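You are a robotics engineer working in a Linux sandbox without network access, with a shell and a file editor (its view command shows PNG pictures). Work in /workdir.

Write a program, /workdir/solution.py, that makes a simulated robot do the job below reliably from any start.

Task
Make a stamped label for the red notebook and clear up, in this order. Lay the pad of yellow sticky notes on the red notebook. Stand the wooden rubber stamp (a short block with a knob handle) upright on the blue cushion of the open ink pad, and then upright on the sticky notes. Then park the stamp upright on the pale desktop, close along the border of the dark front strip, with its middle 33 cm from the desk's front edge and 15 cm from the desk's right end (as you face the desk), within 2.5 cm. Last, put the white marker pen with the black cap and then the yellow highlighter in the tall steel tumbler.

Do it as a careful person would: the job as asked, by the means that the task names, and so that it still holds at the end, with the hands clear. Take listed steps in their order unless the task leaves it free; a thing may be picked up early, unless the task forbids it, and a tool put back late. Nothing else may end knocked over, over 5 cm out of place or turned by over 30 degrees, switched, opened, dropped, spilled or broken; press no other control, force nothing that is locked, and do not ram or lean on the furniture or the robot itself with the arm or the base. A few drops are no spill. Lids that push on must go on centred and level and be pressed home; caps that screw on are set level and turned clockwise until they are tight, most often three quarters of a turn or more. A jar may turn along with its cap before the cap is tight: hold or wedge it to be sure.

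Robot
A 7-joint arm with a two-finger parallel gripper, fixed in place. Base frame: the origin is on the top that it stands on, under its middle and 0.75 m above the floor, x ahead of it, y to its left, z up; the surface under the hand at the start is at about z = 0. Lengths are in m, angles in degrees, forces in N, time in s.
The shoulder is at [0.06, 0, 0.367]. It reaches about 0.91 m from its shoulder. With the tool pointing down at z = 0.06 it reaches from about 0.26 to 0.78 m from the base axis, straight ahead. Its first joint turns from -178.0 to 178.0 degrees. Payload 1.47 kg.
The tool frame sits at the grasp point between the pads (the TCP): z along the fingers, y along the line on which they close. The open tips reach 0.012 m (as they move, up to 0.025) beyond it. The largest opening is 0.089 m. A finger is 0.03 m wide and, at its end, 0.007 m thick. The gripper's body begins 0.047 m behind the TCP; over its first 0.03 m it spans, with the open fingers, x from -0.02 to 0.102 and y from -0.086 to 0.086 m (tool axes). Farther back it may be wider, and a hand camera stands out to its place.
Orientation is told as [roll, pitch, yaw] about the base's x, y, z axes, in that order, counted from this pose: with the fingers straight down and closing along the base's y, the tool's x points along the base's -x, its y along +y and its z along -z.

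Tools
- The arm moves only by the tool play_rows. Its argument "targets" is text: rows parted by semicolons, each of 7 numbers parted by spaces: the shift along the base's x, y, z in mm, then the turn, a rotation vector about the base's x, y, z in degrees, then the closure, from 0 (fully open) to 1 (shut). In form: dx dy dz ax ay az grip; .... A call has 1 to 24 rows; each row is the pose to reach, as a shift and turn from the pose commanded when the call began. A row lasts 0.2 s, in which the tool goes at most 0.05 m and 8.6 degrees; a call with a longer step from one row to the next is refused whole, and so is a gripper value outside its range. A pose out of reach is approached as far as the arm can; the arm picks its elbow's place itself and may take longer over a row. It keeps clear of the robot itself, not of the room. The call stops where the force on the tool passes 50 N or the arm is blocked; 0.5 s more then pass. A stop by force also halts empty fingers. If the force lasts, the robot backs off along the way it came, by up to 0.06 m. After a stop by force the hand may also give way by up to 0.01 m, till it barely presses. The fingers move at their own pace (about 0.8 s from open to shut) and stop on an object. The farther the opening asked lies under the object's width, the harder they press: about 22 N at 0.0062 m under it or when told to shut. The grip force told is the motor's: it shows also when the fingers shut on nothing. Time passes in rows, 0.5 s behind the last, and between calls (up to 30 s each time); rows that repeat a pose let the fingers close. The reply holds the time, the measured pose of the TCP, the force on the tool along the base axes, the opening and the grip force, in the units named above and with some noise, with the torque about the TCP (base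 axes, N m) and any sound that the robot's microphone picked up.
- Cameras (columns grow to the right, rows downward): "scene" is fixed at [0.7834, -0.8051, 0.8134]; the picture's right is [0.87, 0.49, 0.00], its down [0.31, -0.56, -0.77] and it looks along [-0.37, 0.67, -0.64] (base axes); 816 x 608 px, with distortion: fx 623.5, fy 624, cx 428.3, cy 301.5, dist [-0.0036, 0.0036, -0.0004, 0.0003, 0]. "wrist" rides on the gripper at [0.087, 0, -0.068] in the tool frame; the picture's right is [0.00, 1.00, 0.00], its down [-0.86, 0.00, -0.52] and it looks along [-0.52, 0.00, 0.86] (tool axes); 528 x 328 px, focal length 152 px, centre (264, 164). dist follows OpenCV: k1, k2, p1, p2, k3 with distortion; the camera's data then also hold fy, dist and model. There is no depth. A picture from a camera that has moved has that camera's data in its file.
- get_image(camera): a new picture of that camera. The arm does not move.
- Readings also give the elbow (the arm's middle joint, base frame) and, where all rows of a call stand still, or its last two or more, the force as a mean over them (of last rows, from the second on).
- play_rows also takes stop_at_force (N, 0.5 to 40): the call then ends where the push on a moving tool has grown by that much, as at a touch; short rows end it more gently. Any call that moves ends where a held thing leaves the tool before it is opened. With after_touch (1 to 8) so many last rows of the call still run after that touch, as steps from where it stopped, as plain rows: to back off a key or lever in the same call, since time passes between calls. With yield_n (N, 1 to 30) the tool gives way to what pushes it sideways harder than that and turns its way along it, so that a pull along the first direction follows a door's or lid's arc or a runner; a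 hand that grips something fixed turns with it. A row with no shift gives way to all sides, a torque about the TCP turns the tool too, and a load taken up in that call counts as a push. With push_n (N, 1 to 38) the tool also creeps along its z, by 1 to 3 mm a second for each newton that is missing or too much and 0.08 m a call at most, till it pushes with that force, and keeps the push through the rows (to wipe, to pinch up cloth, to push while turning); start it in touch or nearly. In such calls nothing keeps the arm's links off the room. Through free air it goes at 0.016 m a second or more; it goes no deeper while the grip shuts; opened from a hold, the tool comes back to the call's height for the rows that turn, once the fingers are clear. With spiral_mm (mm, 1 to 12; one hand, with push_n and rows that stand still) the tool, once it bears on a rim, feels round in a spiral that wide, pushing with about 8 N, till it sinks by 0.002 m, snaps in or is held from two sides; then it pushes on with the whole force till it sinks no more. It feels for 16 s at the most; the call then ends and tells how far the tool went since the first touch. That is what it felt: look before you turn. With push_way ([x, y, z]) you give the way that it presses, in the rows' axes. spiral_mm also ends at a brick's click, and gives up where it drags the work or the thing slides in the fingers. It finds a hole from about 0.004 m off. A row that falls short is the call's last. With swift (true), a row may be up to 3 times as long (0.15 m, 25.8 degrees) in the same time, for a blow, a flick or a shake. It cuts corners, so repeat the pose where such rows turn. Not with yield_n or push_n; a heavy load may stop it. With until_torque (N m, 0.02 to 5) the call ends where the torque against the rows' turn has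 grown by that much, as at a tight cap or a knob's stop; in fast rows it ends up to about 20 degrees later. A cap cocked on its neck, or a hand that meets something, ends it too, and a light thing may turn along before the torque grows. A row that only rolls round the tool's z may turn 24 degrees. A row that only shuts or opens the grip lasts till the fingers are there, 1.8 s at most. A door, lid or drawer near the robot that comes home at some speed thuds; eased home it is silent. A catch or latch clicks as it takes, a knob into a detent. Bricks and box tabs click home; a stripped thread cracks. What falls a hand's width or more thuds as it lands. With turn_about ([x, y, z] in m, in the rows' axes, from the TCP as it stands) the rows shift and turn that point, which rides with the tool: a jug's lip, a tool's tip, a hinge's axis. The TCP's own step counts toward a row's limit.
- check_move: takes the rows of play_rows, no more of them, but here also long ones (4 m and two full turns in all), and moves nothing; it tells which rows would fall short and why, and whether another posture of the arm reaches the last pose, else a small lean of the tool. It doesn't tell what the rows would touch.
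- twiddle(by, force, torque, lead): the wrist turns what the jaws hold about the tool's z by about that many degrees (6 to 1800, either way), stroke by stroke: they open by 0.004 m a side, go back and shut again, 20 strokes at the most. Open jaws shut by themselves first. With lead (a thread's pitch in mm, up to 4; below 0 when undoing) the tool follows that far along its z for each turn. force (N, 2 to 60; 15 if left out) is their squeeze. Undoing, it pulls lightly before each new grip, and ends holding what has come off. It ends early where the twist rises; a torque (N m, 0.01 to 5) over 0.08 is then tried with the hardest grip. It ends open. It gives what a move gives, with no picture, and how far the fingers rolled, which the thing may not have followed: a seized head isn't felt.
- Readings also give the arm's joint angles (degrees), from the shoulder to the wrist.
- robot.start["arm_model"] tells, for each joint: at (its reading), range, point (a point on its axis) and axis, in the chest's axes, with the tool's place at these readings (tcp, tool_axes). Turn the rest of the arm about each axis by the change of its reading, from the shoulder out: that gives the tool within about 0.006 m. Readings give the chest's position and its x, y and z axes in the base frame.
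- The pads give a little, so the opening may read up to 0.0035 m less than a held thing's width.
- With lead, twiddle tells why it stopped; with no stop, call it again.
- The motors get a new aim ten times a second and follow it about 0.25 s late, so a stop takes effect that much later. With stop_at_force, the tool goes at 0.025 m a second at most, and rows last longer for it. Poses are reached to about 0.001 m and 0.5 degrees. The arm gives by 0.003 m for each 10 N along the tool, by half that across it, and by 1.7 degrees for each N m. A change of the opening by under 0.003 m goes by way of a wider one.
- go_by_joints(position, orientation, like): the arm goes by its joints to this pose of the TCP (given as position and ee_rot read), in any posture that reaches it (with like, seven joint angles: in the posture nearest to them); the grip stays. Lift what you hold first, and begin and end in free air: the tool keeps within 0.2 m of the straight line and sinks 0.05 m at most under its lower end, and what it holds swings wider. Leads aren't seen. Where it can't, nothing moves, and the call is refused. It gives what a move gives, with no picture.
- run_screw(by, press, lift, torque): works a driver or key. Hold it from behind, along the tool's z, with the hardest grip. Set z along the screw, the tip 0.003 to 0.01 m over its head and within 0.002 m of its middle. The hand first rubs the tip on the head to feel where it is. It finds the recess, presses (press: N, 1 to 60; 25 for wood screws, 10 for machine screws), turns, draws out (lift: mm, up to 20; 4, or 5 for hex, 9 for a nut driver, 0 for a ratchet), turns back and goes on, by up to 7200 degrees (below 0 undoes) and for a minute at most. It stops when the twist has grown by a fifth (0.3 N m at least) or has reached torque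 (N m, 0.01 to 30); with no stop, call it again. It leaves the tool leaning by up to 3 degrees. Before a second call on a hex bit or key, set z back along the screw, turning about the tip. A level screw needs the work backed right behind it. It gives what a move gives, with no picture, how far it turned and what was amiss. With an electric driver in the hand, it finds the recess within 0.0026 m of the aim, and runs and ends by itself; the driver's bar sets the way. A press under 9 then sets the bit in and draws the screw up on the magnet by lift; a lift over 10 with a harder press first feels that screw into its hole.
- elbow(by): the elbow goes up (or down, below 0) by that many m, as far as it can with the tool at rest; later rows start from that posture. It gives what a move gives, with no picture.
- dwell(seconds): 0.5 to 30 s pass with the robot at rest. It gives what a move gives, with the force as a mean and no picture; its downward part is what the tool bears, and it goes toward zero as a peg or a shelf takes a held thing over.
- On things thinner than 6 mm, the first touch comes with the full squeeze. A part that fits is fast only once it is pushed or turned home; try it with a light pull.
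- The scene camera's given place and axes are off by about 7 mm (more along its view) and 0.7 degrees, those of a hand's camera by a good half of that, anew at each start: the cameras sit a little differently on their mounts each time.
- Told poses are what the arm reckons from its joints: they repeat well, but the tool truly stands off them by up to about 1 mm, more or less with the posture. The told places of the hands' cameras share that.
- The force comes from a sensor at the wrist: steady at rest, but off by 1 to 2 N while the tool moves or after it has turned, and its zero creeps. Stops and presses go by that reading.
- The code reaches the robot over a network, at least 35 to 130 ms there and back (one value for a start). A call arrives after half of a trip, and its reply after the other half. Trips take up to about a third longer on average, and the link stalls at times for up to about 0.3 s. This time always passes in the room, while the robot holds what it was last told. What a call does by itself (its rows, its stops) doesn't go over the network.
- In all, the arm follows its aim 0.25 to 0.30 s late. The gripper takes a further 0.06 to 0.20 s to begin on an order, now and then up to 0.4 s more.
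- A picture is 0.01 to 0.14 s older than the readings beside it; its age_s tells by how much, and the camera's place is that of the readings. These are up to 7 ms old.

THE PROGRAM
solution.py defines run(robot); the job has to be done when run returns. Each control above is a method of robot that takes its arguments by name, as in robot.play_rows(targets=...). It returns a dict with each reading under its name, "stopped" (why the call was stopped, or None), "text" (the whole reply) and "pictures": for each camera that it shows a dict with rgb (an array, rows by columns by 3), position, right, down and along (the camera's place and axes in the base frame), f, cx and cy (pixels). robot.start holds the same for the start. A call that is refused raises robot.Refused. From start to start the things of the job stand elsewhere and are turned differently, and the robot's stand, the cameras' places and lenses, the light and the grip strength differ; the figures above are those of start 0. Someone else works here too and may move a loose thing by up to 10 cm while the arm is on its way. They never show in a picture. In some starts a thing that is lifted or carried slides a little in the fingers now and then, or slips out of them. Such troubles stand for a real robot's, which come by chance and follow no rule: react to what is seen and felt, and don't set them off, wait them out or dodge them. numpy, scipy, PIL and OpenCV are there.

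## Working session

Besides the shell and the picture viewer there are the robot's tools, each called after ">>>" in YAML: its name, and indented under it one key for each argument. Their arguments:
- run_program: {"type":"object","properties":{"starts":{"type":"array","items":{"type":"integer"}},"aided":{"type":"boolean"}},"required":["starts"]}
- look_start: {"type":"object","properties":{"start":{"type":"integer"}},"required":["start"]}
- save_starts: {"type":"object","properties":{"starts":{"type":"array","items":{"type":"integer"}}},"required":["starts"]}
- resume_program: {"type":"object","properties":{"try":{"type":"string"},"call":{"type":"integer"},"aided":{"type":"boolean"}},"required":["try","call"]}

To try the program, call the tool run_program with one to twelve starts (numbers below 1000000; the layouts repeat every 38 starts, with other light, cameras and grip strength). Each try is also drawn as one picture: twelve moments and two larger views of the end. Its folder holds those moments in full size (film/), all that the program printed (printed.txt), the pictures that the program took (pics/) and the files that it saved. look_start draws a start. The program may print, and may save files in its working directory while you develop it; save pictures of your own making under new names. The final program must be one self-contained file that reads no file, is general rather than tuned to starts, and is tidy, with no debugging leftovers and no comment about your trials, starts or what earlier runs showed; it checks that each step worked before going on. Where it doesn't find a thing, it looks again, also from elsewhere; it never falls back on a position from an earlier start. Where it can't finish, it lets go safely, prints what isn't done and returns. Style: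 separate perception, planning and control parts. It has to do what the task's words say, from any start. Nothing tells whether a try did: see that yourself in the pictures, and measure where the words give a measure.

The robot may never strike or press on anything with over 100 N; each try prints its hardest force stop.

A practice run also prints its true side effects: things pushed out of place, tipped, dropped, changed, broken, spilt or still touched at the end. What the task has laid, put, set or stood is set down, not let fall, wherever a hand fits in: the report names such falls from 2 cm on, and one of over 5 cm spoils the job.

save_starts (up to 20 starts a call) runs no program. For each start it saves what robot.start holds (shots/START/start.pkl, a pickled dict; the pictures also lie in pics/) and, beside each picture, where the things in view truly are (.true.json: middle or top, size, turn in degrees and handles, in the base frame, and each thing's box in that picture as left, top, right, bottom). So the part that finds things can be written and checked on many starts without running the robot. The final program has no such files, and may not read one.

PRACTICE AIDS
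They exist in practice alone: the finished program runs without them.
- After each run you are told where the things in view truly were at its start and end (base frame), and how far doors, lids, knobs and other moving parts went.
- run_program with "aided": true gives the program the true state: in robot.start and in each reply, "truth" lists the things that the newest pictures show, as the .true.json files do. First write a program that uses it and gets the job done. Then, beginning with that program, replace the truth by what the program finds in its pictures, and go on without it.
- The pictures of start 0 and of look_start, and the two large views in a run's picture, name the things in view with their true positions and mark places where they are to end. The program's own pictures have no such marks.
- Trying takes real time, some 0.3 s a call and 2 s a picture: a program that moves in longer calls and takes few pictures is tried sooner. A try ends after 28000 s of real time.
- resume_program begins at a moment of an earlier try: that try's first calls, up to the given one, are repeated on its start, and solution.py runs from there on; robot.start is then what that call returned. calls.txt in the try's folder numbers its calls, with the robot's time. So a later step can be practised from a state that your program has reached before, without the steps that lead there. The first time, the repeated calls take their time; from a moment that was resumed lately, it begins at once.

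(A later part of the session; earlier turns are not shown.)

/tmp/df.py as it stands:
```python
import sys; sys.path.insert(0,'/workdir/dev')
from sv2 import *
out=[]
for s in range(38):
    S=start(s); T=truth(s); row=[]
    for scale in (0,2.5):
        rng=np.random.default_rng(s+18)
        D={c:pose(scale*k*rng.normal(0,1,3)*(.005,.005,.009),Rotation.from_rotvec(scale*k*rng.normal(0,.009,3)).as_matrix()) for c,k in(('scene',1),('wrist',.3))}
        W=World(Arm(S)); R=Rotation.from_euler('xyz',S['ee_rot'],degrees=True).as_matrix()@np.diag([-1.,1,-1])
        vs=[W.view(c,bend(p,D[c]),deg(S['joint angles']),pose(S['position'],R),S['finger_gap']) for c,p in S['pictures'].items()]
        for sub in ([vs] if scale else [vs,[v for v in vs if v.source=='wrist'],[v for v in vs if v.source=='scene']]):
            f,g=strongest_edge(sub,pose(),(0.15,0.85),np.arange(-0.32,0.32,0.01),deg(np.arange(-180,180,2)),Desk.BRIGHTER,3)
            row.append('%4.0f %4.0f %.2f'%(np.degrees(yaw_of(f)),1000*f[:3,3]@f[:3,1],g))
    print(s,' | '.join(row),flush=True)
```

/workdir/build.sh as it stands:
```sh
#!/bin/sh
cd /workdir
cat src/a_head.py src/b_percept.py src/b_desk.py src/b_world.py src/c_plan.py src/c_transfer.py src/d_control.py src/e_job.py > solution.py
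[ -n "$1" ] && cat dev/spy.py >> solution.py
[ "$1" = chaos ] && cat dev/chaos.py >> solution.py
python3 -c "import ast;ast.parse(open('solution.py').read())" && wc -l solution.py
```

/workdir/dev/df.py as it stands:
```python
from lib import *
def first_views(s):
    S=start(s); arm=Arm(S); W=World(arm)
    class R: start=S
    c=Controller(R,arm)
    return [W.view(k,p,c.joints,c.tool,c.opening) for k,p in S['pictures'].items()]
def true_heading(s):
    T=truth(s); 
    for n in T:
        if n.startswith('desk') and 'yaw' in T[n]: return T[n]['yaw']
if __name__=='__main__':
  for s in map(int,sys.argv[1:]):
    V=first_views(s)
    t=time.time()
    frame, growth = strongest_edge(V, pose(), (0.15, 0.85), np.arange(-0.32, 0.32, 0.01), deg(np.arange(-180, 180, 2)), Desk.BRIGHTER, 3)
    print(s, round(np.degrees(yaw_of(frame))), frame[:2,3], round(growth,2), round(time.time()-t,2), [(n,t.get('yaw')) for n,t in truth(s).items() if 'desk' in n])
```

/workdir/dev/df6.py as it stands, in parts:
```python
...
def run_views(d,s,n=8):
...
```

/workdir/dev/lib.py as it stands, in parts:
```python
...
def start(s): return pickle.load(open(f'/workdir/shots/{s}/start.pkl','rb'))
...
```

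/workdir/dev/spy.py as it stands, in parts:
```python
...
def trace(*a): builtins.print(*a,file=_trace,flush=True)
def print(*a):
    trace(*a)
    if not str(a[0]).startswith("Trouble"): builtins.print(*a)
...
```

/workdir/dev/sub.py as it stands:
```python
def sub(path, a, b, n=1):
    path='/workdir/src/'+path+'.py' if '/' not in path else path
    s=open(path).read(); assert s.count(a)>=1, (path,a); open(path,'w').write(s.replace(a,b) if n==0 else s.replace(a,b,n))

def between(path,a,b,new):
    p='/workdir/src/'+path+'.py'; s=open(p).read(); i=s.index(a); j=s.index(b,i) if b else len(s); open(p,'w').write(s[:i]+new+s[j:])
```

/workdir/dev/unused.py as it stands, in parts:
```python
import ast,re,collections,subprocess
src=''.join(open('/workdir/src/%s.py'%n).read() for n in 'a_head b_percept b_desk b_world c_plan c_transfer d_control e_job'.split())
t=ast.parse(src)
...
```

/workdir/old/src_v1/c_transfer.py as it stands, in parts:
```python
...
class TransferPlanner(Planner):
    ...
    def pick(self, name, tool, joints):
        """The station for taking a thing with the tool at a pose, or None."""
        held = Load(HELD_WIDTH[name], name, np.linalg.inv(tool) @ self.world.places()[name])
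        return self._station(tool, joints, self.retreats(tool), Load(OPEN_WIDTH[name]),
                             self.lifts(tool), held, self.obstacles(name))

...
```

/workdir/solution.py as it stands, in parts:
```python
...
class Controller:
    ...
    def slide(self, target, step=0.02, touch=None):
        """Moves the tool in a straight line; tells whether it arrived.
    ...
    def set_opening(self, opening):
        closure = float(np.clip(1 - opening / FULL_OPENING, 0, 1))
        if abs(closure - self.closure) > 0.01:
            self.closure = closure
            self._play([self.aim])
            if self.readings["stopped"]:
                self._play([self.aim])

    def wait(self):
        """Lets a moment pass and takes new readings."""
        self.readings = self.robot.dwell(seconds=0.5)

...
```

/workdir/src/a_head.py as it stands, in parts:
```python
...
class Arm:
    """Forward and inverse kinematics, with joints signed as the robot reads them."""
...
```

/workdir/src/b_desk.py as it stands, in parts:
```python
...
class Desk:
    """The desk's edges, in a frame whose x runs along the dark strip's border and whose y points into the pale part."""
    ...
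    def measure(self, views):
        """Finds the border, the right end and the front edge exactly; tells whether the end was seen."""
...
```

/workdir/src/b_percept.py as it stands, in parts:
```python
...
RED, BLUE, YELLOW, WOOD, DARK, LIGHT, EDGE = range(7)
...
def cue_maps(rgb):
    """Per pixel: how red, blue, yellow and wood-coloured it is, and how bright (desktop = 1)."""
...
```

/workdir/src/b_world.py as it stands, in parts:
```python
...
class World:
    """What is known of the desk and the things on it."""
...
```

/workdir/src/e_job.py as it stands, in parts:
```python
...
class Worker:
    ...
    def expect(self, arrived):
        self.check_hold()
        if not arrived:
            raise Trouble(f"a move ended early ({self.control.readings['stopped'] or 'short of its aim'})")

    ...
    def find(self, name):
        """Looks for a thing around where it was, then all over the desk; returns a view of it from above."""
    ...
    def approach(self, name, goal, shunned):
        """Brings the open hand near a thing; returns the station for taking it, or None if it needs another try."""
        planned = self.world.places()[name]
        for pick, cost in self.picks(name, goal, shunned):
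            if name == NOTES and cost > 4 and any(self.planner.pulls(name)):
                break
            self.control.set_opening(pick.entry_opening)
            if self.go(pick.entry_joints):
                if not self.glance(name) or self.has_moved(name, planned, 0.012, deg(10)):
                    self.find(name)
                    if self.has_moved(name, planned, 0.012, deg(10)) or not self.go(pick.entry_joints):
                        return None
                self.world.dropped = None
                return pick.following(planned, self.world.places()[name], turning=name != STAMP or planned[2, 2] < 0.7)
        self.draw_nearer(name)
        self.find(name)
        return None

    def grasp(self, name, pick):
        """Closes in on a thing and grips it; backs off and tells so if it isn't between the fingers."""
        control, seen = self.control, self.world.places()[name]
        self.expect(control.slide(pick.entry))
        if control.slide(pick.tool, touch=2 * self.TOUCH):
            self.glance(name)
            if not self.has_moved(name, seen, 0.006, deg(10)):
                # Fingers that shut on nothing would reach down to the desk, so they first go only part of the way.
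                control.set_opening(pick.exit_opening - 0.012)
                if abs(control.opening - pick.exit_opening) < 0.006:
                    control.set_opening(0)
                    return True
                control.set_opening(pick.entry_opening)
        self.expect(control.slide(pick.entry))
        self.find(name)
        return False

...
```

View /tmp/ex.jpg

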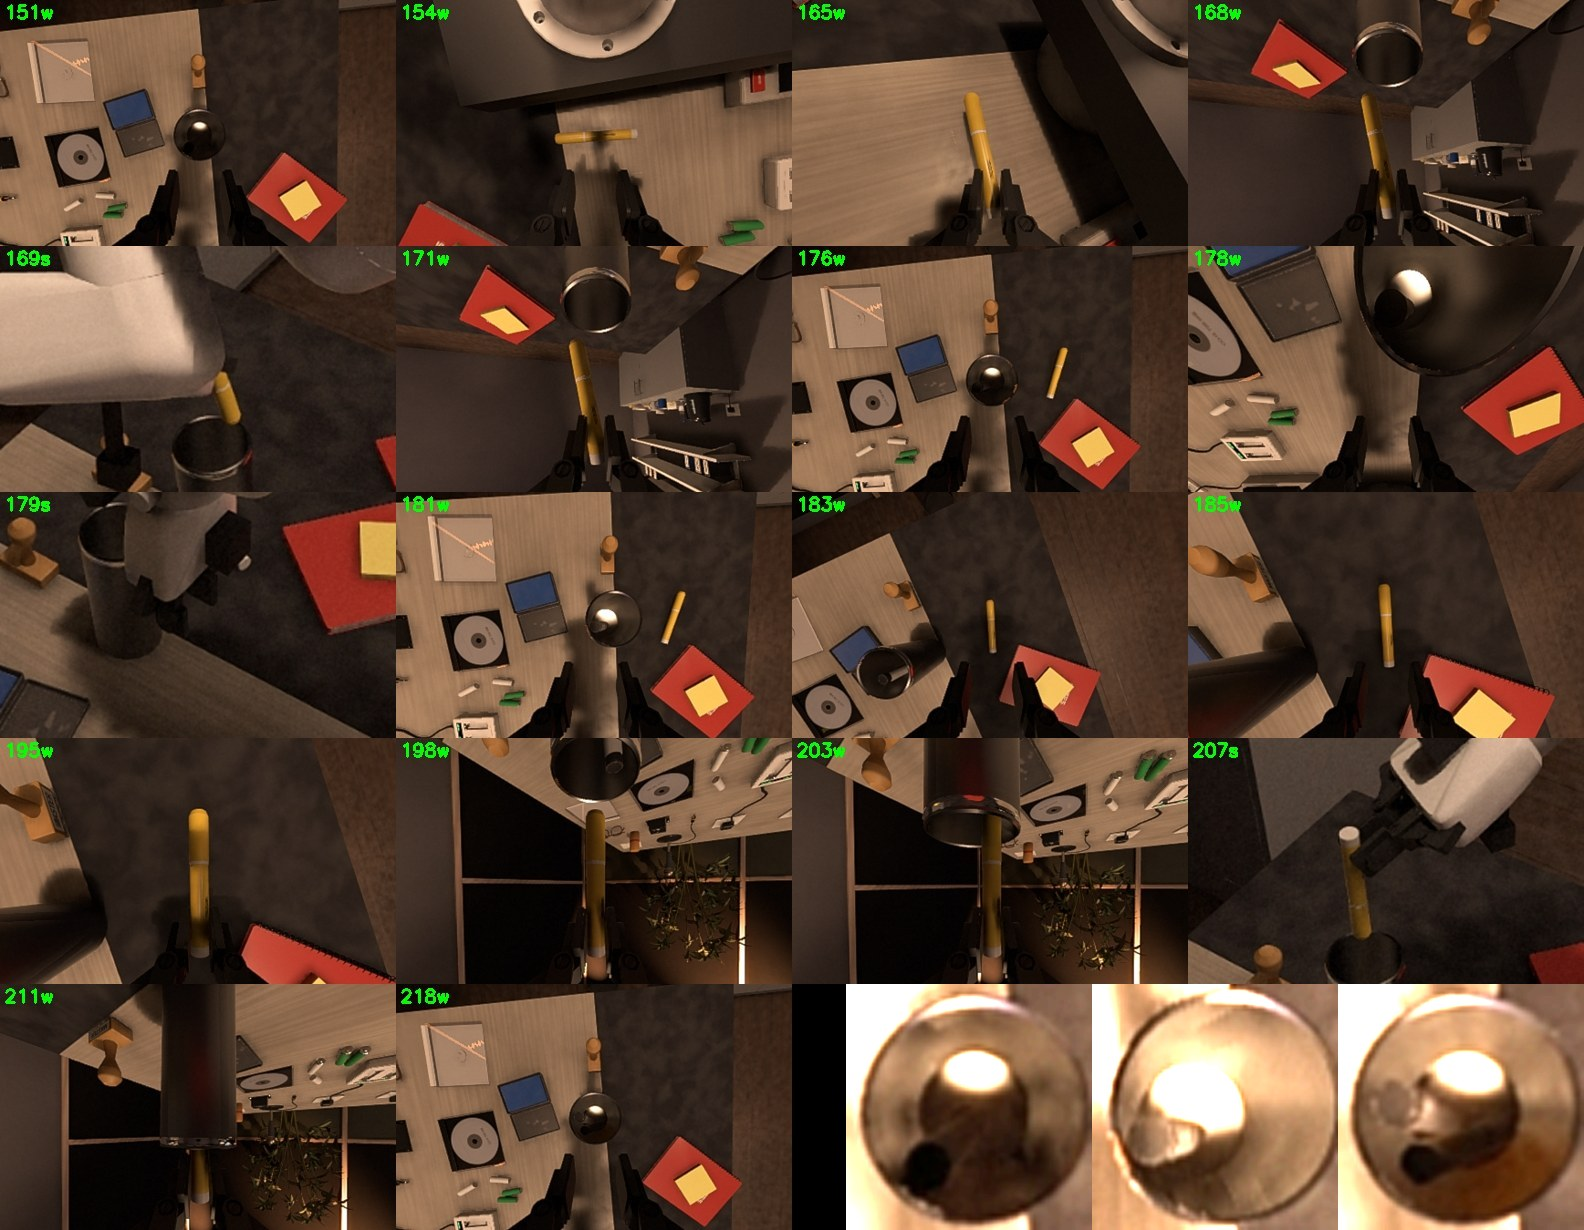

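```bash
cd /workdir; sed -n 1,145p src/b_world.py
```

```text
STANDING = np.array([0.03, 0.03, 0.0003, 0.003, 0.003, 0.4])
FALLEN = np.array([0.03, 0.03, 0.006, 0.1, 0.1, 0.4])
GRIPPED = np.array([0.002, 0.0005, 0.002, 0.01, 0.03, 0.01])
SLIDING = np.array([0.004, 0.0005, 0.004, 0.02, 0.3, 0.02])
NUDGED = np.array([0.008, 0.008, 0.001, 0.003, 0.003, 0.15])
RELEASED = np.array([0.002, 0.002, 0.001, 0.003, 0.003, 0.04])
MOUTH_GRID = 0.9 * TUMBLER_BORE * np.dstack([*np.mgrid[-1:1:45j, -1:1:45j], np.zeros((45, 45))])


class PoseFilter:
    """Kalman filter over the poses of things and the cameras' offsets from their told poses.

    The errors are small shifts and turns: a free thing's in the base's axes about its origin,
    a camera's in its told frame, and the held thing's, whose pose is kept relative to the tool,
    in the tool's axes about the point where the pads touch it.
    """

    MOUNT_SPREADS = {"wrist": (0.005, 0.008), "scene": (0.009, 0.014)}
    MODEL_ERROR = np.array([0.0006, 0.0006, 0.0006, 0.005, 0.005, 0.008])
    SURPRISE = 30.0

    def __init__(self):
        names = [*self.MOUNT_SPREADS, *SIZE]
        self.slots = {name: slice(6 * k, 6 * k + 6) for k, name in enumerate(names)}
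        self.poses = {camera: np.eye(4) for camera in self.MOUNT_SPREADS}
        self.held = self.contact = None
        self.covariance = np.zeros((6 * len(names), 6 * len(names)))
        self.doubt_all()

    def place(self, name, tool):
        return tool @ self.poses[name] if name == self.held else self.poses[name].copy()

    def hinge(self, name, place, tool):
        return tool @ pose(self.contact) if name == self.held else pose(place[:3, 3])

    def spread(self, name):
        return np.sqrt(np.diag(self.covariance)[self.slots[name]])

    def restart(self, name, start, spread):
        """Forgets what was known of a pose."""
        slot = self.slots[name]
        self.poses[name] = start.copy()
        self.covariance[slot] = self.covariance[:, slot] = 0
        self.covariance[slot, slot] = np.diag(spread ** 2)

    def doubt_all(self):
        """Goes back to the cameras' told poses, and keeps the things' poses as first guesses only."""
        for name, matrix in self.poses.items():
            if name in SIZE:
                self.restart(name, matrix, np.hypot(STANDING, 0.08 * (np.arange(6) < 2)))
            else:
                self.restart(name, np.eye(4), np.repeat(self.MOUNT_SPREADS[name], 3))

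    def loosen(self, name, spread):
        self.covariance[self.slots[name], self.slots[name]] += np.diag(spread ** 2)

    def update(self, name, sighting):
        """Takes in a sighting, unless it is too far from what is known; tells whether it did."""
        view = sighting.view
        place = self.place(name, view.tool)
        own = sighting.slopes(place, self.hinge(name, place, view.tool))
        slopes = np.zeros((len(own), len(self.covariance)))
        slopes[:, self.slots[name]] = own
        slopes[:, self.slots[view.source]] = -sighting.slopes(place, view.told)
        misses, free = sighting.misses(place), np.hstack([own, sighting.bias_slopes])
        roots = np.sqrt(sighting.weights + 1e-3)
        regular = free @ np.linalg.lstsq(free * roots[:, None], misses * roots, rcond=1e-5)[0]
        shared = np.column_stack([own * self.MODEL_ERROR, sighting.bias_slopes * (HALO_SPREAD, 0.5, 0.5),
                                  np.full(len(own), 0.5)])
        covariance = (slopes @ self.covariance @ slopes.T + shared @ shared.T
                      + np.diag((1 + (misses - regular) ** 2) / roots ** 2))
        if regular @ np.linalg.solve(covariance, regular) > self.SURPRISE:
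            return False
        gain = np.linalg.solve(covariance, slopes @ self.covariance).T
        change = gain @ misses
        self.covariance -= gain @ covariance @ gain.T
        for name, matrix in self.poses.items():
            pivot = self.hinge(name, matrix, np.eye(4))[:3, 3] if name in SIZE else np.zeros(3)
            self.poses[name] = nudged(matrix, change[self.slots[name]], pivot)
        return True


def disc(radius, spacing):
    """Points of a level grid within a radius of the origin."""
    steps = np.arange(-radius, radius, spacing)
    points = np.dstack([*np.meshgrid(steps, steps), np.zeros((len(steps),) * 2)]).reshape(-1, 3)
    return points[np.linalg.norm(points, axis=1) < radius]


def nearest_twin(name, place, other):
    """Of the poses in which a symmetric thing looks as at a place, the one most like another."""
    twins = [place @ turn(Z, angle) for angle in deg(np.arange(0, 360, SYMMETRY.get(name, 360)))]
    return min(twins, key=lambda twin: np.linalg.norm(twin - other))


def resting_poses(name):
    """The ways in which a thing may lie on a level top at the origin, in steps of its turn."""
    width = SIZE[name][1]
    rests = [(pose(width / 2 * Z) if name in PENS else pose(), SYMMETRY.get(name, 360))]
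    if name == STAMP:
        rests += [(pose((0, KNOB_HEIGHT, KNOB_RADIUS)) @ turn(X, deg(90)), 360),
                  (pose((0.061, 0, 0.035)) @ turn(Y, deg(-108)), 360)]
    return [[turn(Z, angle) @ rest for angle in deg(np.arange(0, period, 10))] for rest, period in rests]


def sloped(rest, slope):
    """A lying stamp's pose with its knob dipped by a slope, as it lies across the edge of a flat thing."""
    middle = SIZE[STAMP][2] / 2 * Z
    return rest @ pose(middle) @ turn(X, slope) @ pose(-middle)


def resting_way(name, place):
    """The resting pose that a thing would settle into from a pose, apart from its turn."""
    rests = [way[0] @ turn(Z, angle) for way in resting_poses(name) for angle in (0, np.pi)]
    return max(rests, key=lambda rest: rest[2, :3] @ place[2, :3])


class World:
    """What is known of the desk and the things on it."""

    ORDER = (NOTEBOOK, NOTES, CUSHION, HIGHLIGHTER, STAMP, TUMBLER, MARKER)
    LEAST_QUALITY, SURE_QUALITY = 0.45, 0.6

    def __init__(self, arm):
        self.arm, self.filter = arm, PoseFilter()
        self.desk, self.pale = None, {}
        self.stowed, self.handled = set(), set()
        self.false_places = {name: [] for name in SIZE}
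        self.taking_tool = self.taken_from = self.dropped = None

    @property
    def held(self):
        return self.filter.held

    @property
    def in_hand(self):
        return self.filter.poses.get(self.held)

    def places(self):
        """Poses of the things that are known to be on the desk."""
        return {name: place.copy() for name, place in self.filter.poses.items()
                if name in SIZE and name != self.held and name not in self.stowed}
```

```bash
cd /workdir; sed -n 157,299p src/b_world.py; sed -n 215,382p src/b_percept.py
```

```text
    def _bases(self, name):
        """The flat things on which a thing may lie."""
        return [base for base in (NOTEBOOK, CUSHION, NOTES)
                if name in HELD_WIDTH and base != name and base in self.places()]

    def _top(self, base, points, grown=0.0):
        """Height of a flat thing's top under some points; 0 beside it."""
        place = self.filter.poses[base]
        tops = [(0, np.divide(SIZE[base][:2], 2), SIZE[base][2])]
        if base == CUSHION:
            tops = [(0, CASE_HALF, SIZE[base][2]), (LID_OFFSET, CASE_HALF, LID_FLOOR)]
        local = apply(np.linalg.inv(place), points)[..., :2]
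        return np.max([(np.abs(local - (0, offset)) < np.add(half, grown)).all(-1) * (place[2, 3] + height)
                       for offset, half, height in tops], 0)

    def _ground(self, name, points, grown=0.0):
        """Height of what a thing would lie on at some points."""
        return np.max([np.zeros(len(points))] + [self._top(base, points, grown) for base in self._bases(name)], 0)

    def beneath(self, name):
        """The flat things on which a thing lies, wholly or in part."""
        places = self.places()
        if name not in places:
            return []
        points = carried(places[name], thing_spheres(name))[:, :3]
        return [base for base in self._bases(name) if (self._top(base, points) > 0).any()]

    def levelled(self, name, place):
        """A pose set level on what lies beneath it."""
        rest = resting_way(name, place)
        axis, height = 0 if rest[2, 2] > 0.5 else 2, self._ground(name, place[None, :3, 3])[0] + rest[2, 3]
        yaw = bearing(place[:3, axis]) - bearing(rest[:3, axis])
        return level_pose(*place[:2, 3], height, yaw) @ pose(axes=rest[:3, :3])

    def _looseness(self, name, place):
        """How far a thing found at a place may be from lying or standing level."""
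        if name == self.held:
            return SLIDING
        if name not in self.handled:
            return STANDING
        spheres = carried(place, thing_spheres(name))
        points = spheres[:, :3]
        pens = [carried(lying, thing_spheres(pen)) for pen, lying in self.places().items() if name != pen in PENS]
        if (place[2, 3] > SIZE[TUMBLER][2] or self.desk.local(points)[:, 1].max() > Desk.FREE_DEPTH
                or any(mutual_gap(spheres, pen) < 0 for pen in pens)):
            return FALLEN
        low, high = self._ground(name, points).min(), self._ground(name, points, 0.005).max()
        return STANDING if high - low < 0.002 and abs(low - LID_FLOOR) > 0.002 else FALLEN

    def _fit(self, views, name, place):
        tool, height_doubt = views[0].tool, max(self.filter.spread(view.source)[2] for view in views)
        spread = np.hypot(self._looseness(name, place), height_doubt * (np.arange(6) == 2))
        others = [(other, self.filter.place(other, tool)) for other in self._known() if other != name]
        return fit(views, name, place, self.filter.hinge(name, place, tool), spread, others)

    def _guesses(self, view, name, around):
        """Poses that may suit a view: in the hand, around a pose, or anywhere on the desk."""
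        if name == self.held:
            slides = np.array(list(itertools.product(np.arange(-0.018, 0.019, 0.006), [0], (-0.006, 0, 0.006, 0.012))))
            contact = self.filter.contact
            rests = [view.tool @ nudged(self.in_hand, np.append(np.zeros(3), angle * Y), contact)
                     for angle in deg(np.arange(-90, 91, 3))]
            return sweep(view, name, rests, np.zeros((1, 3))) + sweep(view, name, rests, slides @ view.tool[:3, :3].T)
        centre, reach = self.arm.shoulder, 1.0
        if around is not None:
            centre, reach = around[:3, 3], 0.35 if name == self.dropped else 0.13
        shifts = disc(reach, 0.012 if name == NOTEBOOK else 0.006) + centre * (1, 1, 0)
        along, depth, _ = self.desk.local(shifts).T
        shifts = shifts[(self.desk.inset(shifts) > -0.02) & (along > -0.05) & (depth < Desk.FREE_DEPTH + 0.1)]
        if name in self.handled:
            shifts[:, 2] = self._ground(name, shifts)
        ways, regions = resting_poses(name)[:None if name in self.handled else 1], [shifts]
        if name == HIGHLIGHTER and NOTES in self.places():
            on_yellow = self._top(NOTES, shifts, 0.012) > 0
            regions = [shifts[~on_yellow], shifts[on_yellow]]
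        searches = list(itertools.product(ways, regions))
        if name == STAMP and (name == self.dropped or (around is not None and around[2, 2] < 0.5)):
            near_step = self._ground(name, shifts, 0.05) > self._ground(name, shifts, -0.025)
            searches += [([sloped(rest, slope) for rest in ways[1]], shifts[near_step]) for slope in deg([-14, 16])]
        return [place for rests, region in searches if len(region)
                for place in sweep(view, name, rests, region, on_desk=True)]

    def _appeal(self, match):
        """A match's merit, less charges for a pen among the clutter and for a held thing's slide and upward swing."""
        if not match.sightings:
            return match.merit
        if match.name != self.held:
            return match.merit - 0.1 * (match.name in PENS and self.desk.local(match.place[:3, 3])[1] > Desk.FREE_DEPTH)
        in_hand, contact = np.linalg.inv(match.sightings[0].view.tool) @ match.place, self.filter.contact
        slide = np.linalg.norm(apply(in_hand @ np.linalg.inv(self.in_hand), contact[None]) - contact)
        rise = (self.taking_tool @ in_hand - self.taken_from)[2, 3]
        return match.merit - 6 * slide - 10 * max(rise - 0.005, 0)

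    def _search(self, views, name, around=None):
        """The match that suits some views best."""
        matches = [self._fit([view], name, place) for view in views for place in self._guesses(view, name, around)]
        matches = [match for match in matches
                   if all(pose_gap(match.place, place)[0] > 0.04 for place in self.false_places[name])]
        if len(views) > 1:
            matches = [self._fit(views, name, match.place) for match in sorted(matches, key=self._appeal)[-5:]]
        return max(matches, key=self._appeal, default=Match(name, around, []))

    def _confirm(self, matches):
        """Takes in those of some one-view matches that are clear and suit what is known; tells if the best did."""
        taken = [self.filter.update(match.name, *match.sightings)
                 for match in sorted(matches, key=lambda match: -match.merit) if match.quality > self.LEAST_QUALITY]
        return bool(taken) and taken[0]

    def _adopt(self, views, name, place):
        """Starts a thing's pose anew."""
        looseness = self._looseness(name, place)
        start = np.linalg.inv(views[0].tool) @ place if name == self.held else place
        self.filter.restart(name, self.levelled(name, start) if looseness is STANDING else start, looseness)
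        self._confirm([self._fit([view], name, place) for view in views])

    def _follow(self, views, name, sought):
        """Updates a thing's pose, looking round it if it isn't just where it was; tells whether it was seen."""
        place = self.filter.place(name, views[0].tool)
        matches = [self._fit([view], name, place) for view in views]
        usual = Match(name, place, [sighting for match in matches for sighting in match.sightings])
        if sought or (usual.quality < self.LEAST_QUALITY and usual.worth > 0.5):
            rival = self._search(views, name, place)
            tipped = name == STAMP and len(views) == 1 and abs(rival.place[2, 2] - place[2, 2]) > 0.5
            lead = 0.04 if sought and name != self.held and not tipped else 0.15
            leads = rival.quality > usual.quality + lead and (rival.worth > 0.75 * usual.worth or usual.quality < 0.3)
            if (rival.quality > self.SURE_QUALITY and (leads or self._appeal(rival) > max(usual.merit, 0) + lead + 0.03)
                    and self._appeal(rival) > (0.3 if name == TUMBLER else 0.1 if sought else 0.15)):
                place = nearest_twin(name, rival.place, place)
                if not self._confirm([self._fit([view], name, place) for view in views]):
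                    self._adopt(views, name, place)
                return True
        if self._confirm(matches):
            return True
        if sought and usual.quality > self.SURE_QUALITY and usual.worth > 0.3:
            self.filter.loosen(name, SLIDING if name == self.held else NUDGED)
            return self._confirm(matches)
        return False

    def _calibrate(self, matches):
        """Works out the cameras' offsets and the things' poses anew from some one-view matches."""
        self.filter.doubt_all()
        self._confirm(matches)


@dataclass
class Sighting:
    """A thing's outline matched to the edges in one picture.

    The edges may be biased in three ways: colours bleed outwards, and the picture is shifted in u and v.
    """
    view: View
    points: np.ndarray
    directions: np.ndarray
    bias_slopes: np.ndarray
    edges: np.ndarray
    weights: np.ndarray
    share: float
    pixel_size: float

    @property
    def quality(self):
        return self.weights.mean()

    @property
    def worth(self):
        """1 for a whole thing seen from close by, less for part of it or from afar."""
        return self.share / max(1.0, 500 * self.pixel_size)

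    def misses(self, place, bias=USUAL_BIAS):
        """How far the edges lie outside the outline of a pose, in pixels."""
        return self.edges - self.bias_slopes @ bias - dot(self.view.project(apply(place, self.points)), self.directions)

    def slopes(self, place, hinge):
        """Change of the outline's pixels per shift along a frame's axes and per turn about them."""
        points, camera = apply(place, self.points), self.view.camera
        local = (points - camera[:3, 3]) @ camera[:3, :3]
        across = self.directions * self.view.focal / local[:, 2:]
        pull = np.column_stack([across, -dot(across, local[:, :2]) / local[:, 2]]) @ camera[:3, :3].T
        return np.hstack([pull @ hinge[:3, :3], np.cross(points - hinge[:3, 3], pull) @ hinge[:3, :3]])


@dataclass
class Match:
    """A thing's pose with the sightings that bear on it."""
    name: str
    place: np.ndarray
    sightings: list

    @property
    def worth(self):
        return sum(sighting.worth for sighting in self.sightings)

    @property
    def quality(self):
        return sum(sighting.worth * sighting.quality for sighting in self.sightings) / max(self.worth, 1e-9)

    @property
    def merit(self):
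        """Above 0 if the pictures speak for the pose."""
        return (self.quality - 0.4) * self.worth


def yellow_beyond_tip(view, place):
    """From 0 to 1; it is high where the white ring under the highlighter's cap is mistaken for the pen's end."""
    tip, further = view.project(apply(place, np.outer((0.055, 0.061), X)))
    radius = view.focal[0] * SIZE[HIGHLIGHTER][1] / 2 / np.linalg.norm(place[:3, 3] - view.eye)
    return view.sample((further + np.outer((1.4, 1.9), radius * unit(further - tip)))[None], YELLOW).mean()


def wood_in_knob(view, place, others):
    """From 0 to 1; it is low where the stamp's knob should show and something else does."""
    core = KNOB_HEIGHT * Z + np.vstack([0.008 * np.eye(3), -0.008 * np.eye(3), np.outer((0, -0.014, -0.022), Z)])
    eye, points = (view.eye - place[:3, 3]) @ place[:3, :3], apply(place, core)
    points = points[(PARTS[STAMP][2].entry(eye, core, 0.002) > 1) & view.shows(points, others)]
    return 1.0 if len(points) < 3 else min(1.0, view.sample(view.project(points)[None], WOOD).mean() / 0.4)


def match_edges(view, name, place, bias, reach, others):
    """Looks for an edge within reach (m) of each visible point of a thing's outline."""
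    whole = outline(name, place, view.eye)
    line = whole[view.shows(apply(place, whole.points), others)]
    if len(line.points) < 12:
        return None
    pixels, ahead, beside = (view.project(apply(place, line.points + step))
                             for step in (0, 1e-4 * line.tangents, reach * line.normals))
    tangents = unit(ahead - pixels)
    directions = np.column_stack([tangents[:, 1], -tangents[:, 0]])
    bias_slopes = np.column_stack([line.cues < DARK, directions])
    widths = np.clip(np.abs(dot(beside - pixels, directions)), 1.5, reach / FINEST_PIXEL)
    pixels = pixels + (bias_slopes @ bias)[:, None] * directions
    span = np.ceil(1.5 * widths.max()) + 2
    offsets = np.arange(-span, span + 0.1, 0.5)
    crossings = pixels + offsets[:, None, None] * directions
    profile = np.mean([view.sample(crossings + side * tangents, CUE_CHANNEL[line.cues]) for side in (-1, 0, 1)], 0)
    steps, strengths = contrast(profile[:-6], profile[6:], line.cues)
    peaks = (steps[1:-1] >= steps[:-2]) & (steps[1:-1] >= steps[2:])
    offsets = offsets[4:-4]
    merits = peaks * np.clip(strengths[1:-1], 0, 1) * np.exp(-0.5 * (offsets[:, None] / widths) ** 2)
    best, each = (merits * (1 + 0.2 * steps[1:-1] / (np.abs(steps).max(0) + 1e-6))).argmax(0), np.arange(len(pixels))
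    before, peak, after = (steps[best + k, each] for k in range(3))
    found = offsets[best] + 0.25 * np.clip((after - before) / (2 * peak - before - after + 1e-6), -1, 1)
    sight, share = place[:3, 3] - view.eye, len(pixels) / len(whole.points)
    if name in PENS:
        share *= min(1.0, 2 * np.linalg.norm(np.cross(unit(sight), place[:3, 0])))
    weights = merits[best, each]
    if name == HIGHLIGHTER:
        weights[line.points[:, 0] > 0.05] *= 1 - 0.95 * yellow_beyond_tip(view, place)
    if name == STAMP:
        weights *= wood_in_knob(view, place, others)
    return Sighting(view, line.points, directions, bias_slopes, dot(pixels, directions) + found, weights,
                    share, np.linalg.norm(sight) / view.focal[0])


def fit(views, name, start, hinge, spread, others):
    """Draws a thing's pose to the edges near its outline; it may shift and turn in a hinge frame by a spread."""
    bias_spreads = [np.append(HALO_SPREAD, [view.blur(start)] * 2) for view in views]
    stiffness = np.concatenate([spread, *bias_spreads]) ** -2.0
    change, place = np.zeros(len(stiffness)), start
    biases = change[6:].reshape(-1, 3)
    for reach, rounds in ((0.006, 3), (0.004, 2), (0.003, 2), (0.002, 0)):
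        sightings = {k: match_edges(view, name, place, USUAL_BIAS + biases[k], reach, others)
                     for k, view in enumerate(views)}
        sightings = {k: sighting for k, sighting in sightings.items() if sighting}
        if not sightings:
            break
        for _ in range(rounds):
            normal, pull = np.diag(stiffness), -stiffness * change
            for k, sighting in sightings.items():
                misses = sighting.misses(place, USUAL_BIAS + biases[k])
                slopes = np.hstack([sighting.slopes(place, hinge),
                                    np.kron(np.eye(len(views))[k], sighting.bias_slopes)])
                weights = 0.4 * sighting.weights / (max(1.0, 0.7 * reach / sighting.pixel_size) ** 2 + misses ** 2)
                normal, pull = normal + slopes.T * weights @ slopes, pull + slopes.T @ (weights * misses)
            change += np.linalg.solve(normal, pull)
            place = nudged(start, (change[:6].reshape(2, 3) @ hinge[:3, :3].T).ravel(), hinge[:3, 3])
    return Match(name, place, list(sightings.values()))


def sweep(view, name, rests, shifts, on_desk=False, count=3):
    """The poses, of some rests each moved by some shifts, whose outlines suit a picture best."""
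    body = PARTS[name][0]
    middles = apply(np.array(rests), body.corners.mean(0)[None]).mean(0) + shifts
    around = np.vstack([np.zeros(3), *(part * SIZE[name][0] * heading(deg(np.arange(0, 360, step)))
                                       for part, step in ((0.2, 45), (0.36, 15))[:1 + (name in PENS)])])
    pixels = view.project(middles[:, None] + around)
    useful = view.frames(pixels) & (np.linalg.norm(middles - view.eye, axis=1) < 0.004 * view.focal[0])[:, None]
    if body.cue < DARK:
        useful &= view.sample(pixels, body.cue) > 0.5
    useful = useful.sum(1) > 1
    groups = np.unique(np.round(unit(middles[useful] - view.eye) / 0.5), axis=0, return_inverse=True)[1]
    found, inverse = [], np.linalg.inv(view.camera)
    for group in np.unique(groups):
        spots = shifts[useful][groups == group]
        moves = (spots @ inverse[:3, :3].T).astype(np.float32)[:, None]
        for rest in rests:
            line = outline(name, shifted(rest, spots.mean(0)), view.eye, 36)
            sides = [apply(inverse @ rest, line.points + side * line.normals).astype(np.float32)
                     for side in (-0.005, 0.005)]
            pixels = [view.pixels(moves + side) for side in sides]
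            scores = contrast(*(view.sample(side, CUE_CHANNEL[line.cues]) for side in pixels), line.cues)[1] - 0.2
            if on_desk:
                scores *= cv2.remap(view.desktop_shown, pixels[0], None, cv2.INTER_NEAREST)
            scores = scores.mean(1)
            found.append((scores.max(), shifted(rest, spots[scores.argmax()])))
    chosen = []
    for score, place in sorted(found, key=lambda pair: -pair[0]):
        if score <= 0 or len(chosen) == count:
            break
        if all(shift > 0.015 or angle > deg(25) for shift, angle in (pose_gap(place, other) for other in chosen)):
            chosen.append(place)
    return chosen
```

```bash
cd /workdir/dev; export OMP_NUM_THREADS=1 OPENBLAS_NUM_THREADS=1; cat > hp.py <<'E'
from df6 import *
d='/workdir/runs/048_start227'; s=227
V=run_views(d,s,8); W=World(Arm(start(s%38))); 
desk=Desk.find(V); desk.measure([v for v in V if v.source=='wrist'])
pale={k:desk.pale([v for v in V if v.source==k]) for k in ('wrist','scene')}; print(pale)
ims=[]
for n in (154,165,168,171,195,198):
    rgb=cv2.imread(d+'/pics/%03d_wrist.png'%n)[...,::-1].astype(np.float32); m=cue_maps(rgb/pale['wrist'])
    a=rgb[70:270,210:320]; ims.append(np.vstack([a[...,::-1],np.dstack([m[YELLOW][70:270,210:320]*255]*3),np.dstack([m[WOOD][70:270,210:320]*255]*3)]).astype(np.uint8))
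    soft=cv2.GaussianBlur(rgb/pale['wrist'],(0,0),.7); L=np.log(soft+.06); r,y=L[...,0]-L[...,1],L[...,1]-L[...,2]
    k=(y>.25)[100:230,230:300]; print(n,k.sum(),'y',np.median(y[100:230,230:300][k]).round(2),'r',np.median(r[100:230,230:300][k]).round(2),'yellow',m[YELLOW][100:230,230:300][k].mean().round(2))
cv2.imwrite('/tmp/ex.jpg',cv2.resize(np.hstack(ims),None,fx=1.6,fy=1.6))
E
python3 hp.py
```

```text
{'wrist': array([157.913, 119.047,  87.479], dtype=float32), 'scene': array([128.945,  99.596,  76.032], dtype=float32)}
154 1233 y 0.49 r 0.12 yellow 0.54
165 2366 y 0.67 r 0.09 yellow 0.8
168 2574 y 0.83 r 0.16 yellow 0.77
171 2575 y 0.81 r 0.16 yellow 0.76
195 3027 y 0.83 r 0.13 yellow 0.78
198 3978 y 0.73 r 0.2 yellow 0.52
```

View /tmp/ex.jpg

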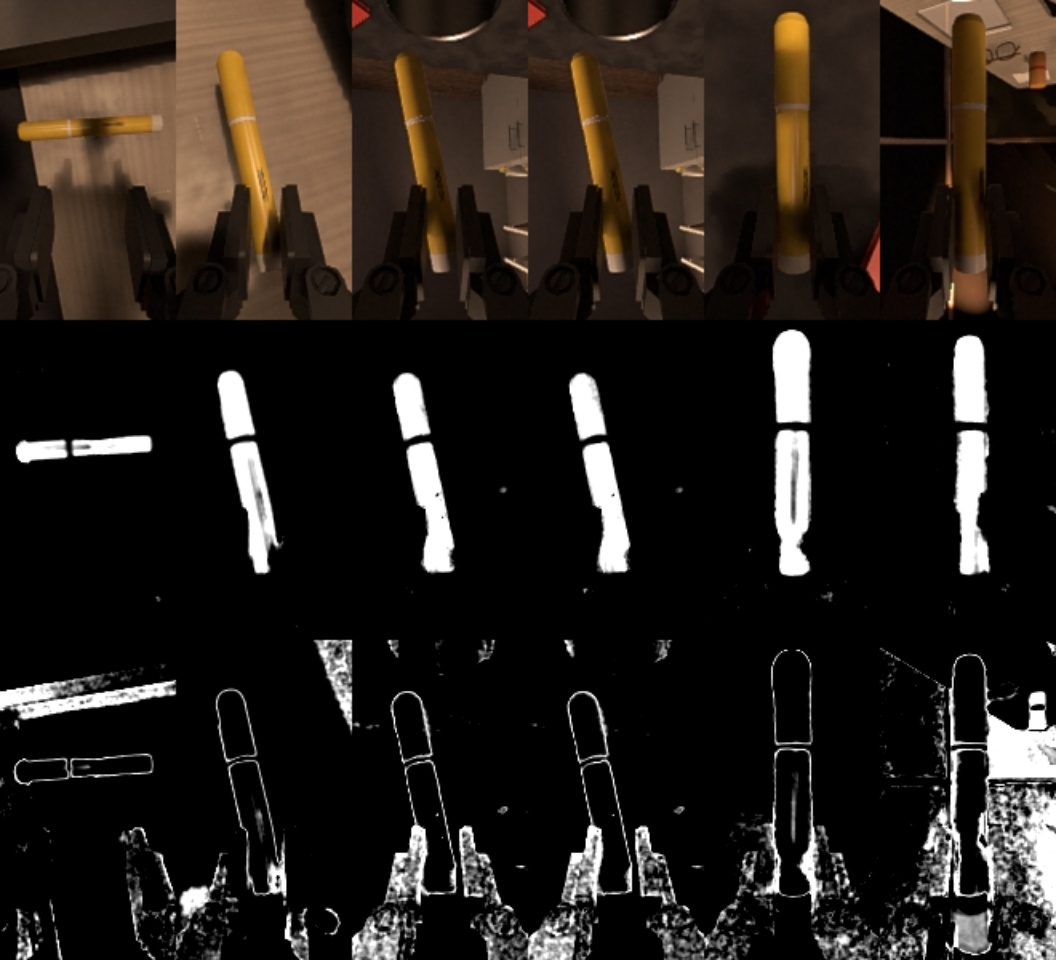

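```bash
cd /workdir; cat dev/spy.py | head -70; ls runs/041_start204 runs/038_start*/ | head -20; sed -n 55,90p src/c_transfer.py; grep -n "skews" src/*.py
```

```text
import builtins, time as _time, pickle as _pickle, traceback as _tb
_trace=open('trace.txt','w')
def trace(*a): builtins.print(*a,file=_trace,flush=True)
def print(*a):
    trace(*a)
    if not str(a[0]).startswith("Trouble"): builtins.print(*a)
class Spy:
    """Development only: logs the calls."""
    def __init__(s, robot):
        s._r = robot; s.start = robot.start; s.Refused = robot.Refused; s.log = []; s.truth = {}; s.watch=None; s.last=robot.start; s.now={}
        s._truth(robot.start); s.log.append(('start', {}, robot.start)); s.n=0
    def _truth(s, r):
        for t in r.get('truth') or []:
            n=t['name']+(' body' if t['name']=='ink pad' and 'centre' in t else ''); o=s.truth.get(n)
            if o and n in SIZE and n!=s.watch:
                a,b=np.array(o.get('centre') or o['top']),np.array(t.get('centre') or t['top'])
                if np.abs(a-b).max()>.004: trace('   MOVED',n,a,o['yaw'],'->',b,t['yaw'])
            s.truth[n] = t
    def __getattr__(s, name):
        f = getattr(s._r, name)
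        def call(**kw):
            try: r = f(**kw); s.n+=1
            except s.Refused as e:
                trace('   REFUSED', name, str(e)[:40], np.round(kw.get('position',0),3).tolist()); raise
            s._truth(r); s.log.append((name, kw, r))
            if 'position' in r:
                s.last=r
                std={'stopped','text','time_s','position','ee_rot','force','wrist_torque','finger_gap','grasp_force','joint angles','elbow','chest position','chest axes','truth','pictures',"joints allow a turn about the tool's z of"}
                x = {k:v for k,v in r.items() if k not in std and k!='mean force' and not k.startswith('stopped')}
                dq = ' dq%.0f'%np.abs(np.array(kw['like'])-r['joint angles']).max() if 'like' in kw else ''
                trace('   #%d %s t%.1f p%s F%s g%.1f/%.0f q%s%s %s %s' % (s.n,name[:4], r['time_s'], np.round(np.array(r['position'])*1000).astype(int).tolist(), r['force'], r['finger_gap']*1000, r['grasp_force'], np.round(r['joint angles']).astype(int).tolist(), dq, (r['stopped'] or '')[:60], x or ''))
            return r
        return call
def _err(spy,W,n,tool):
    t=spy.truth.get(n)
    if n not in W.filter.poses: return 'NONE'
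    p=W.filter.place(n,tool); c=apply(p,np.array([[0,0,0 if n in PENS else SIZE[n][2]*(1 if n==CUSHION else .5)]]))[0]
    if not t: return '@%s y%.0f t%.0f'%(np.round(1000*c).astype(int).tolist(),np.degrees(yaw_of(p)),np.degrees(np.arcsin(abs(p[2,0])) if n in PENS else np.arccos(min(1,p[2,2]))))
    return 'e%s y%.0f/%.0f t%.0f/%s'%(np.round(1000*(c-(t.get('centre') or t['top']))).astype(int).tolist(),np.degrees(yaw_of(p)),t['yaw'],np.degrees(np.arcsin(abs(p[2,0])) if n in PENS else np.arccos(min(1,p[2,2]))),t.get('tilt'))
def _wrap(cls,name,after=None,before=None):
    f=getattr(cls,name)
    def g(self,*a,**k):
        if before: before(self,*a,**k)
        t=_time.process_time(); r=f(self,*a,**k)
        if after: after(self,r,_time.process_time()-t,*a,**k)
        return r
    setattr(cls,name,g)
_run=run
def run(robot):
    spy=Spy(robot); t0=_time.time()
    _wrap(World,'observe',lambda W,r,dt,views,sought=():trace('   #%d look %s %.1fs seen %s |'%(spy.n,''.join(v.source[0] for v in views),dt,''.join(sorted(n[:2] if n!=TUMBLER else 'tu' for n in r))),
        ' | '.join('%s%s %s'%(n[:6],'' if n in r else ' UNSEEN',_err(spy,W,n,views[0].tool)) for n in {*sought,W.held}-{None})))
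    states={}
    def keep(W,views,sought=()):
        if len(views)<3: states[spy.n]=_pickle.dumps(dict(filter=W.filter.__dict__,desk=W.desk.__dict__,pale=W.pale,stowed=W.stowed,handled=W.handled,sought=sought,n=len(views),tt=W.taking_tool,tf=W.taken_from))
    _wrap(World,'observe',before=keep)
    _wrap(World,'survey',lambda W,r,dt,views:trace('   survey %.0fs'%dt,' | '.join(n[:6]+' '+_err(spy,W,n,None) for n in W.ORDER)))
    _wrap(World,'_adopt',lambda W,r,dt,views,n,p:trace('      adopt',n,_err(spy,W,n,views[0].tool)) if len(views)<3 else None)
    _wrap(Desk,'measure',lambda d,r,dt,v:trace('   desk %.1f border %.3f front %.3f end %.3f'%(np.degrees(yaw_of(d.frame)),d.frame[:3,3]@d.frame[:3,1],d.front,d.end+d.frame[:3,3]@d.frame[:3,0])))
    def step(J,action,name,goal): spy.watch=name; trace('STEP',name,goal.base,'%.0f'%(_time.time()-t0))
    _wrap(Job,'attempt',before=step)
    for m in ('find','approach','grasp','lift','bring','put_back','pull','rake','let_go','withdraw'):
        _wrap(Worker,m,before=lambda J,*a,m=m:trace(' '+m,a[0] if a and isinstance(a[0],str) else ''))
    global inside_change
    cs=inside_change
    def inside_change(a,b): r=cs(a,b); trace('   changed %.4f'%r); return r
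    try: _run(spy)
    except Exception: print(_tb.format_exc()[-900:])
runs/038_start168/:
calls.txt
film
film.png
log.pkl
pics
printed.txt
solution.py
states.pkl
trace.txt

runs/038_start169/:
calls.txt
film
film.png
log.pkl
pics
printed.txt
solution.py
states.pkl
        way = heading(bearing(place[:3, axis]) + side)
        spot = top - back * (np.abs(way @ place[:3, :3]) @ half) * way
        found.append((pinch(spot, bearing(way) + skew, tilt, 0, BLOCK[axis], depth),
                      tilt + 5 * abs(skew) + back + 100 * (0.022 - depth)))
    return clear_of(carried(place, thing_spheres(STAMP)[-2:]), (opening, BLOCK[axis]), found)


def pen_grips(name, place, opening, skews):
    """Grips near the ends; a skewed one swings the pen round as the fingers close."""
    length, width, _ = SIZE[name]
    for end, inset, tilt, flip, lean, skew in itertools.product(
            (1, -1), (0.012, 0.017, 0.04), deg([-20, 0, 15, 30, 38, 45, 55, 63]), (0, np.pi), deg([0, -12, 12]), skews):
        along = end * place[:3, 0]
        depth = width / 2 - GROUND_GAP - (opening / 2 + 0.003) * abs(np.sin(lean))
        frame = lying_frame(place[:3, 3] + (length / 2 - inset) * along, -along) @ turn(Z, skew) @ turn(X, lean)
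        yield (frame @ pinch(np.zeros(3), 0.0, tilt, flip, width, depth),
               10 * abs(lean) + abs(tilt - deg(30)) + 0.4 * flip + 2 * (inset < 0.015) + 5 * abs(skew))


def grips(name, place):
    """Ways of taking a thing, the plainest first: the fingers' opening before and after, tool poses and costs."""
    opening, width = OPEN_WIDTH[name], HELD_WIDTH[name]
    if name in PENS:
        ways = [(opening, width, list(pen_grips(name, place, opening, deg(skews))))
                for opening, skews in ((opening, [0]), (0.042, [-14, 14]), (0.05, [-28, 28]), (0.06, [-40, 40]))]
    elif name == NOTES:
        ways = [(opening, width, list(notes_grips(place)))]
    elif place[2, 2] > np.cos(deg(40)):
        ways = [(opening, width, list(standing_grips(place)))]
    else:
        ways = [(0.052, width, knob_grips(place, 0.052))]
        ways += [(BLOCK[axis] + 0.028, BLOCK[axis], block_grips(place, axis, BLOCK[axis] + 0.028))
                 for axis in (1, 0, 2) if abs(place[2, axis]) < 0.4]
    return [(opening, width, *map(np.array, zip(*found))) for opening, width, found in ways if found]


src/c_transfer.py:62:def pen_grips(name, place, opening, skews):
src/c_transfer.py:66:            (1, -1), (0.012, 0.017, 0.04), deg([-20, 0, 15, 30, 38, 45, 55, 63]), (0, np.pi), deg([0, -12, 12]), skews):
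src/c_transfer.py:78:        ways = [(opening, width, list(pen_grips(name, place, opening, deg(skews))))
src/c_transfer.py:79:                for opening, skews in ((opening, [0]), (0.042, [-14, 14]), (0.05, [-28, 28]), (0.06, [-40, 40]))]
```

```bash
cd /workdir; python3 - <<'E'
import glob,re,collections,numpy as np
R=collections.defaultdict(list)
for f in sorted(glob.glob('runs/*/trace.txt')):
    L=open(f).read().split('\n')
    for i,l in enumerate(L):
        if l.startswith(' grasp'):
            n=l[7:]; seq=[]
            for m in L[i+1:i+14]:
                if re.match(r' [a-z]',m): last=m; break
                g=re.search(r' g([\d.]+)/(\d+)',m)
                if g and 'play' in m: seq.append(float(g[1]))
            if last.startswith(' lift') and len(seq)>=3:
                j=L.index(last,i); g=[re.search(r' g([\d.]+)/',m) for m in L[j:j+8]]; g=[float(x[1]) for x in g if x]
                R[n].append((seq[0],seq[-1],g[:2],f[5:-10],i))
for n,r in R.items():
    a=np.array([x[1] for x in r]); print(n,len(r),np.percentile(a,[0,1,10,50,90,99,100]).round(1))
    if 'pen' in n or 'high' in n:
        for x in r:
            if x[0]>39 or x[1]>np.median(a)+1: print('   ',x)
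E
```

```text
sticky notes 27 [75.9 75.9 75.9 76.  76.  76.2 76.2]
rubber stamp 124 [28.7 28.7 28.8 29.2 29.5 55.3 62.1]
marker pen 37 [16.6 16.6 16.7 16.8 20.2 20.5 20.5]
    (36.4, 20.0, [20.0, 20.0], '038_start170', 164)
    (36.3, 20.0, [0.0, 36.1], '038_start171', 278)
    (36.1, 17.9, [17.7, 17.7], '038_start171', 332)
    (36.5, 19.9, [19.9, 19.9], '038_start172', 229)
    (49.6, 16.8, [16.8, 16.8], '038_start174', 658)
    (36.4, 19.9, [19.9, 19.9], '038_start177', 217)
    (36.4, 20.2, [20.2, 20.2], '038_start178', 253)
    (36.4, 20.2, [19.1, 0.0], '041_start204', 173)
    (36.0, 20.5, [20.5, 0.0], '041_start204', 219)
    (36.0, 20.2, [20.2, 20.2], '041_start204', 246)
    (36.5, 20.0, [20.0, 20.0], '041_start206', 250)
    (35.9, 20.0, [20.0, 20.0], '041_start207', 332)
    (35.5, 19.9, [19.9, 19.9], '041_start208', 221)
    (35.6, 20.0, [20.0, 20.0], '041_start209', 254)
    (36.0, 20.4, [20.4, 20.4], '041_start209', 286)
    (36.5, 20.1, [20.1, 20.1], '041_start210', 222)
    (36.1, 19.4, [19.4, 19.4], '041_start210', 248)
    (49.6, 16.8, [16.8, 16.8], '041_start212', 275)
highlighter 31 [15.5 15.5 15.6 16.6 16.8 17.2 17.3]
```

```bash
cd /workdir; cp solution.py old/solution_048.py; mkdir -p old/src_v7; cp src/* old/src_v7/; grep -n "^BLOCK" src/*.py; python3 - <<'E'
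import glob,re
for f in sorted(glob.glob('/workdir/runs/*/trace.txt')):
    L=open(f).read().split('\n')
    for i,l in enumerate(L):
        if l.startswith(' grasp rubber'):
            seq=[]
            for m in L[i+1:i+14]:
                if re.match(r' [a-z]',m): last=m; break
                g=re.search(r' g([\d.]+)/(\d+)',m)
                if g and 'play' in m: seq.append(float(g[1]))
            if last.startswith(' lift') and (seq[-1]>30 or abs(seq[0]-62)>2): print(f[14:-10],seq[0],seq[-1],end='; ')
E
cd dev; cat > ed1.py <<'E'
from sub import *
between('e_job','''                # Fingers that shut on nothing''','''                control.set_opening(pick.entry_opening)
        self.expect(control.slide(pick.entry))
        self.find(name)
        return False
''','''                if control.grip(pick.exit_opening):
                    return True
''')
sub('d_control','''    def wait(self):''','''    def grip(self, width):
        """Shuts the fingers on a thing of some width; tells whether it sits squarely between them.

        Fingers that shut on nothing would reach down to the desk, so they first go only part of the way.
        """
        self.set_opening(width - 0.012)
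        if self.opening > width - 0.006:
            self.set_opening(0)
        return width - 0.006 < self.opening < width + 0.0035

    def wait(self):''')
E
python3 ed1.py; cd ..; echo; grep -n "def grasp" -A16 src/e_job.py; ./build.sh; python3 dev/unused.py; md5sum solution.py; python3 -c "import solution"
```

```text
src/a_head.py:232:BLOCK_HEIGHT, KNOB_HEIGHT, KNOB_RADIUS = 0.021, 0.064, 0.015
src/a_head.py:233:BLOCK = (*SIZE[STAMP][:2], BLOCK_HEIGHT)
038_start171 52.0 29.2; 038_start171 52.4 29.2; 038_start171 52.0 29.2; 038_start172 55.9 28.8; 038_start173 51.7 30.0; 038_start174 51.6 30.0; 038_start174 51.6 29.2; 038_start174 87.6 62.0; 038_start174 52.0 29.2; 038_start175 51.6 29.2; 038_start177 52.0 30.0; 038_start178 51.8 29.2; 038_start178 56.2 32.8; 038_start178 52.6 29.2; 041_start205 52.4 29.6; 041_start205 52.4 30.0; 041_start206 52.0 30.4; 041_start207 51.6 30.0; 041_start207 87.5 62.1; 041_start207 51.6 29.2; 041_start207 51.6 29.2; 041_start208 52.0 29.3; 041_start209 52.0 29.2; 041_start209 52.0 29.2; 041_start210 52.1 29.6; 041_start210 52.1 29.3; 041_start210 52.1 30.0; 041_start212 52.1 29.1; 041_start212 51.5 29.1; 041_start213 51.6 28.8; 
220:    def grasp(self, name, pick):
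221-        """Closes in on a thing and grips it; backs off and tells so if it isn't between the fingers."""
222-        control, seen = self.control, self.world.places()[name]
223-        self.expect(control.slide(pick.entry))
224-        if control.slide(pick.tool, touch=2 * self.TOUCH):
225-            self.glance(name)
226-            if not self.has_moved(name, seen, 0.006, deg(10)):
227-                if control.grip(pick.exit_opening):
228-                    return True
229-                control.set_opening(pick.entry_opening)
230-        self.expect(control.slide(pick.entry))
231-        self.find(name)
232-        return False
233-
234-    def lift(self, name, pick):
235-        """Lifts a gripped thing; sets it back and tells so if the fingers may have caught the ink pad too."""
236-        control, world, pad = self.control, self.world, self.world.places().get(CUSHION)
2441 solution.py
def run
local approaches {'place'}
local approaches {'place'}
601f23053dc4c4988fdbf6a75825bce5  solution.py
```

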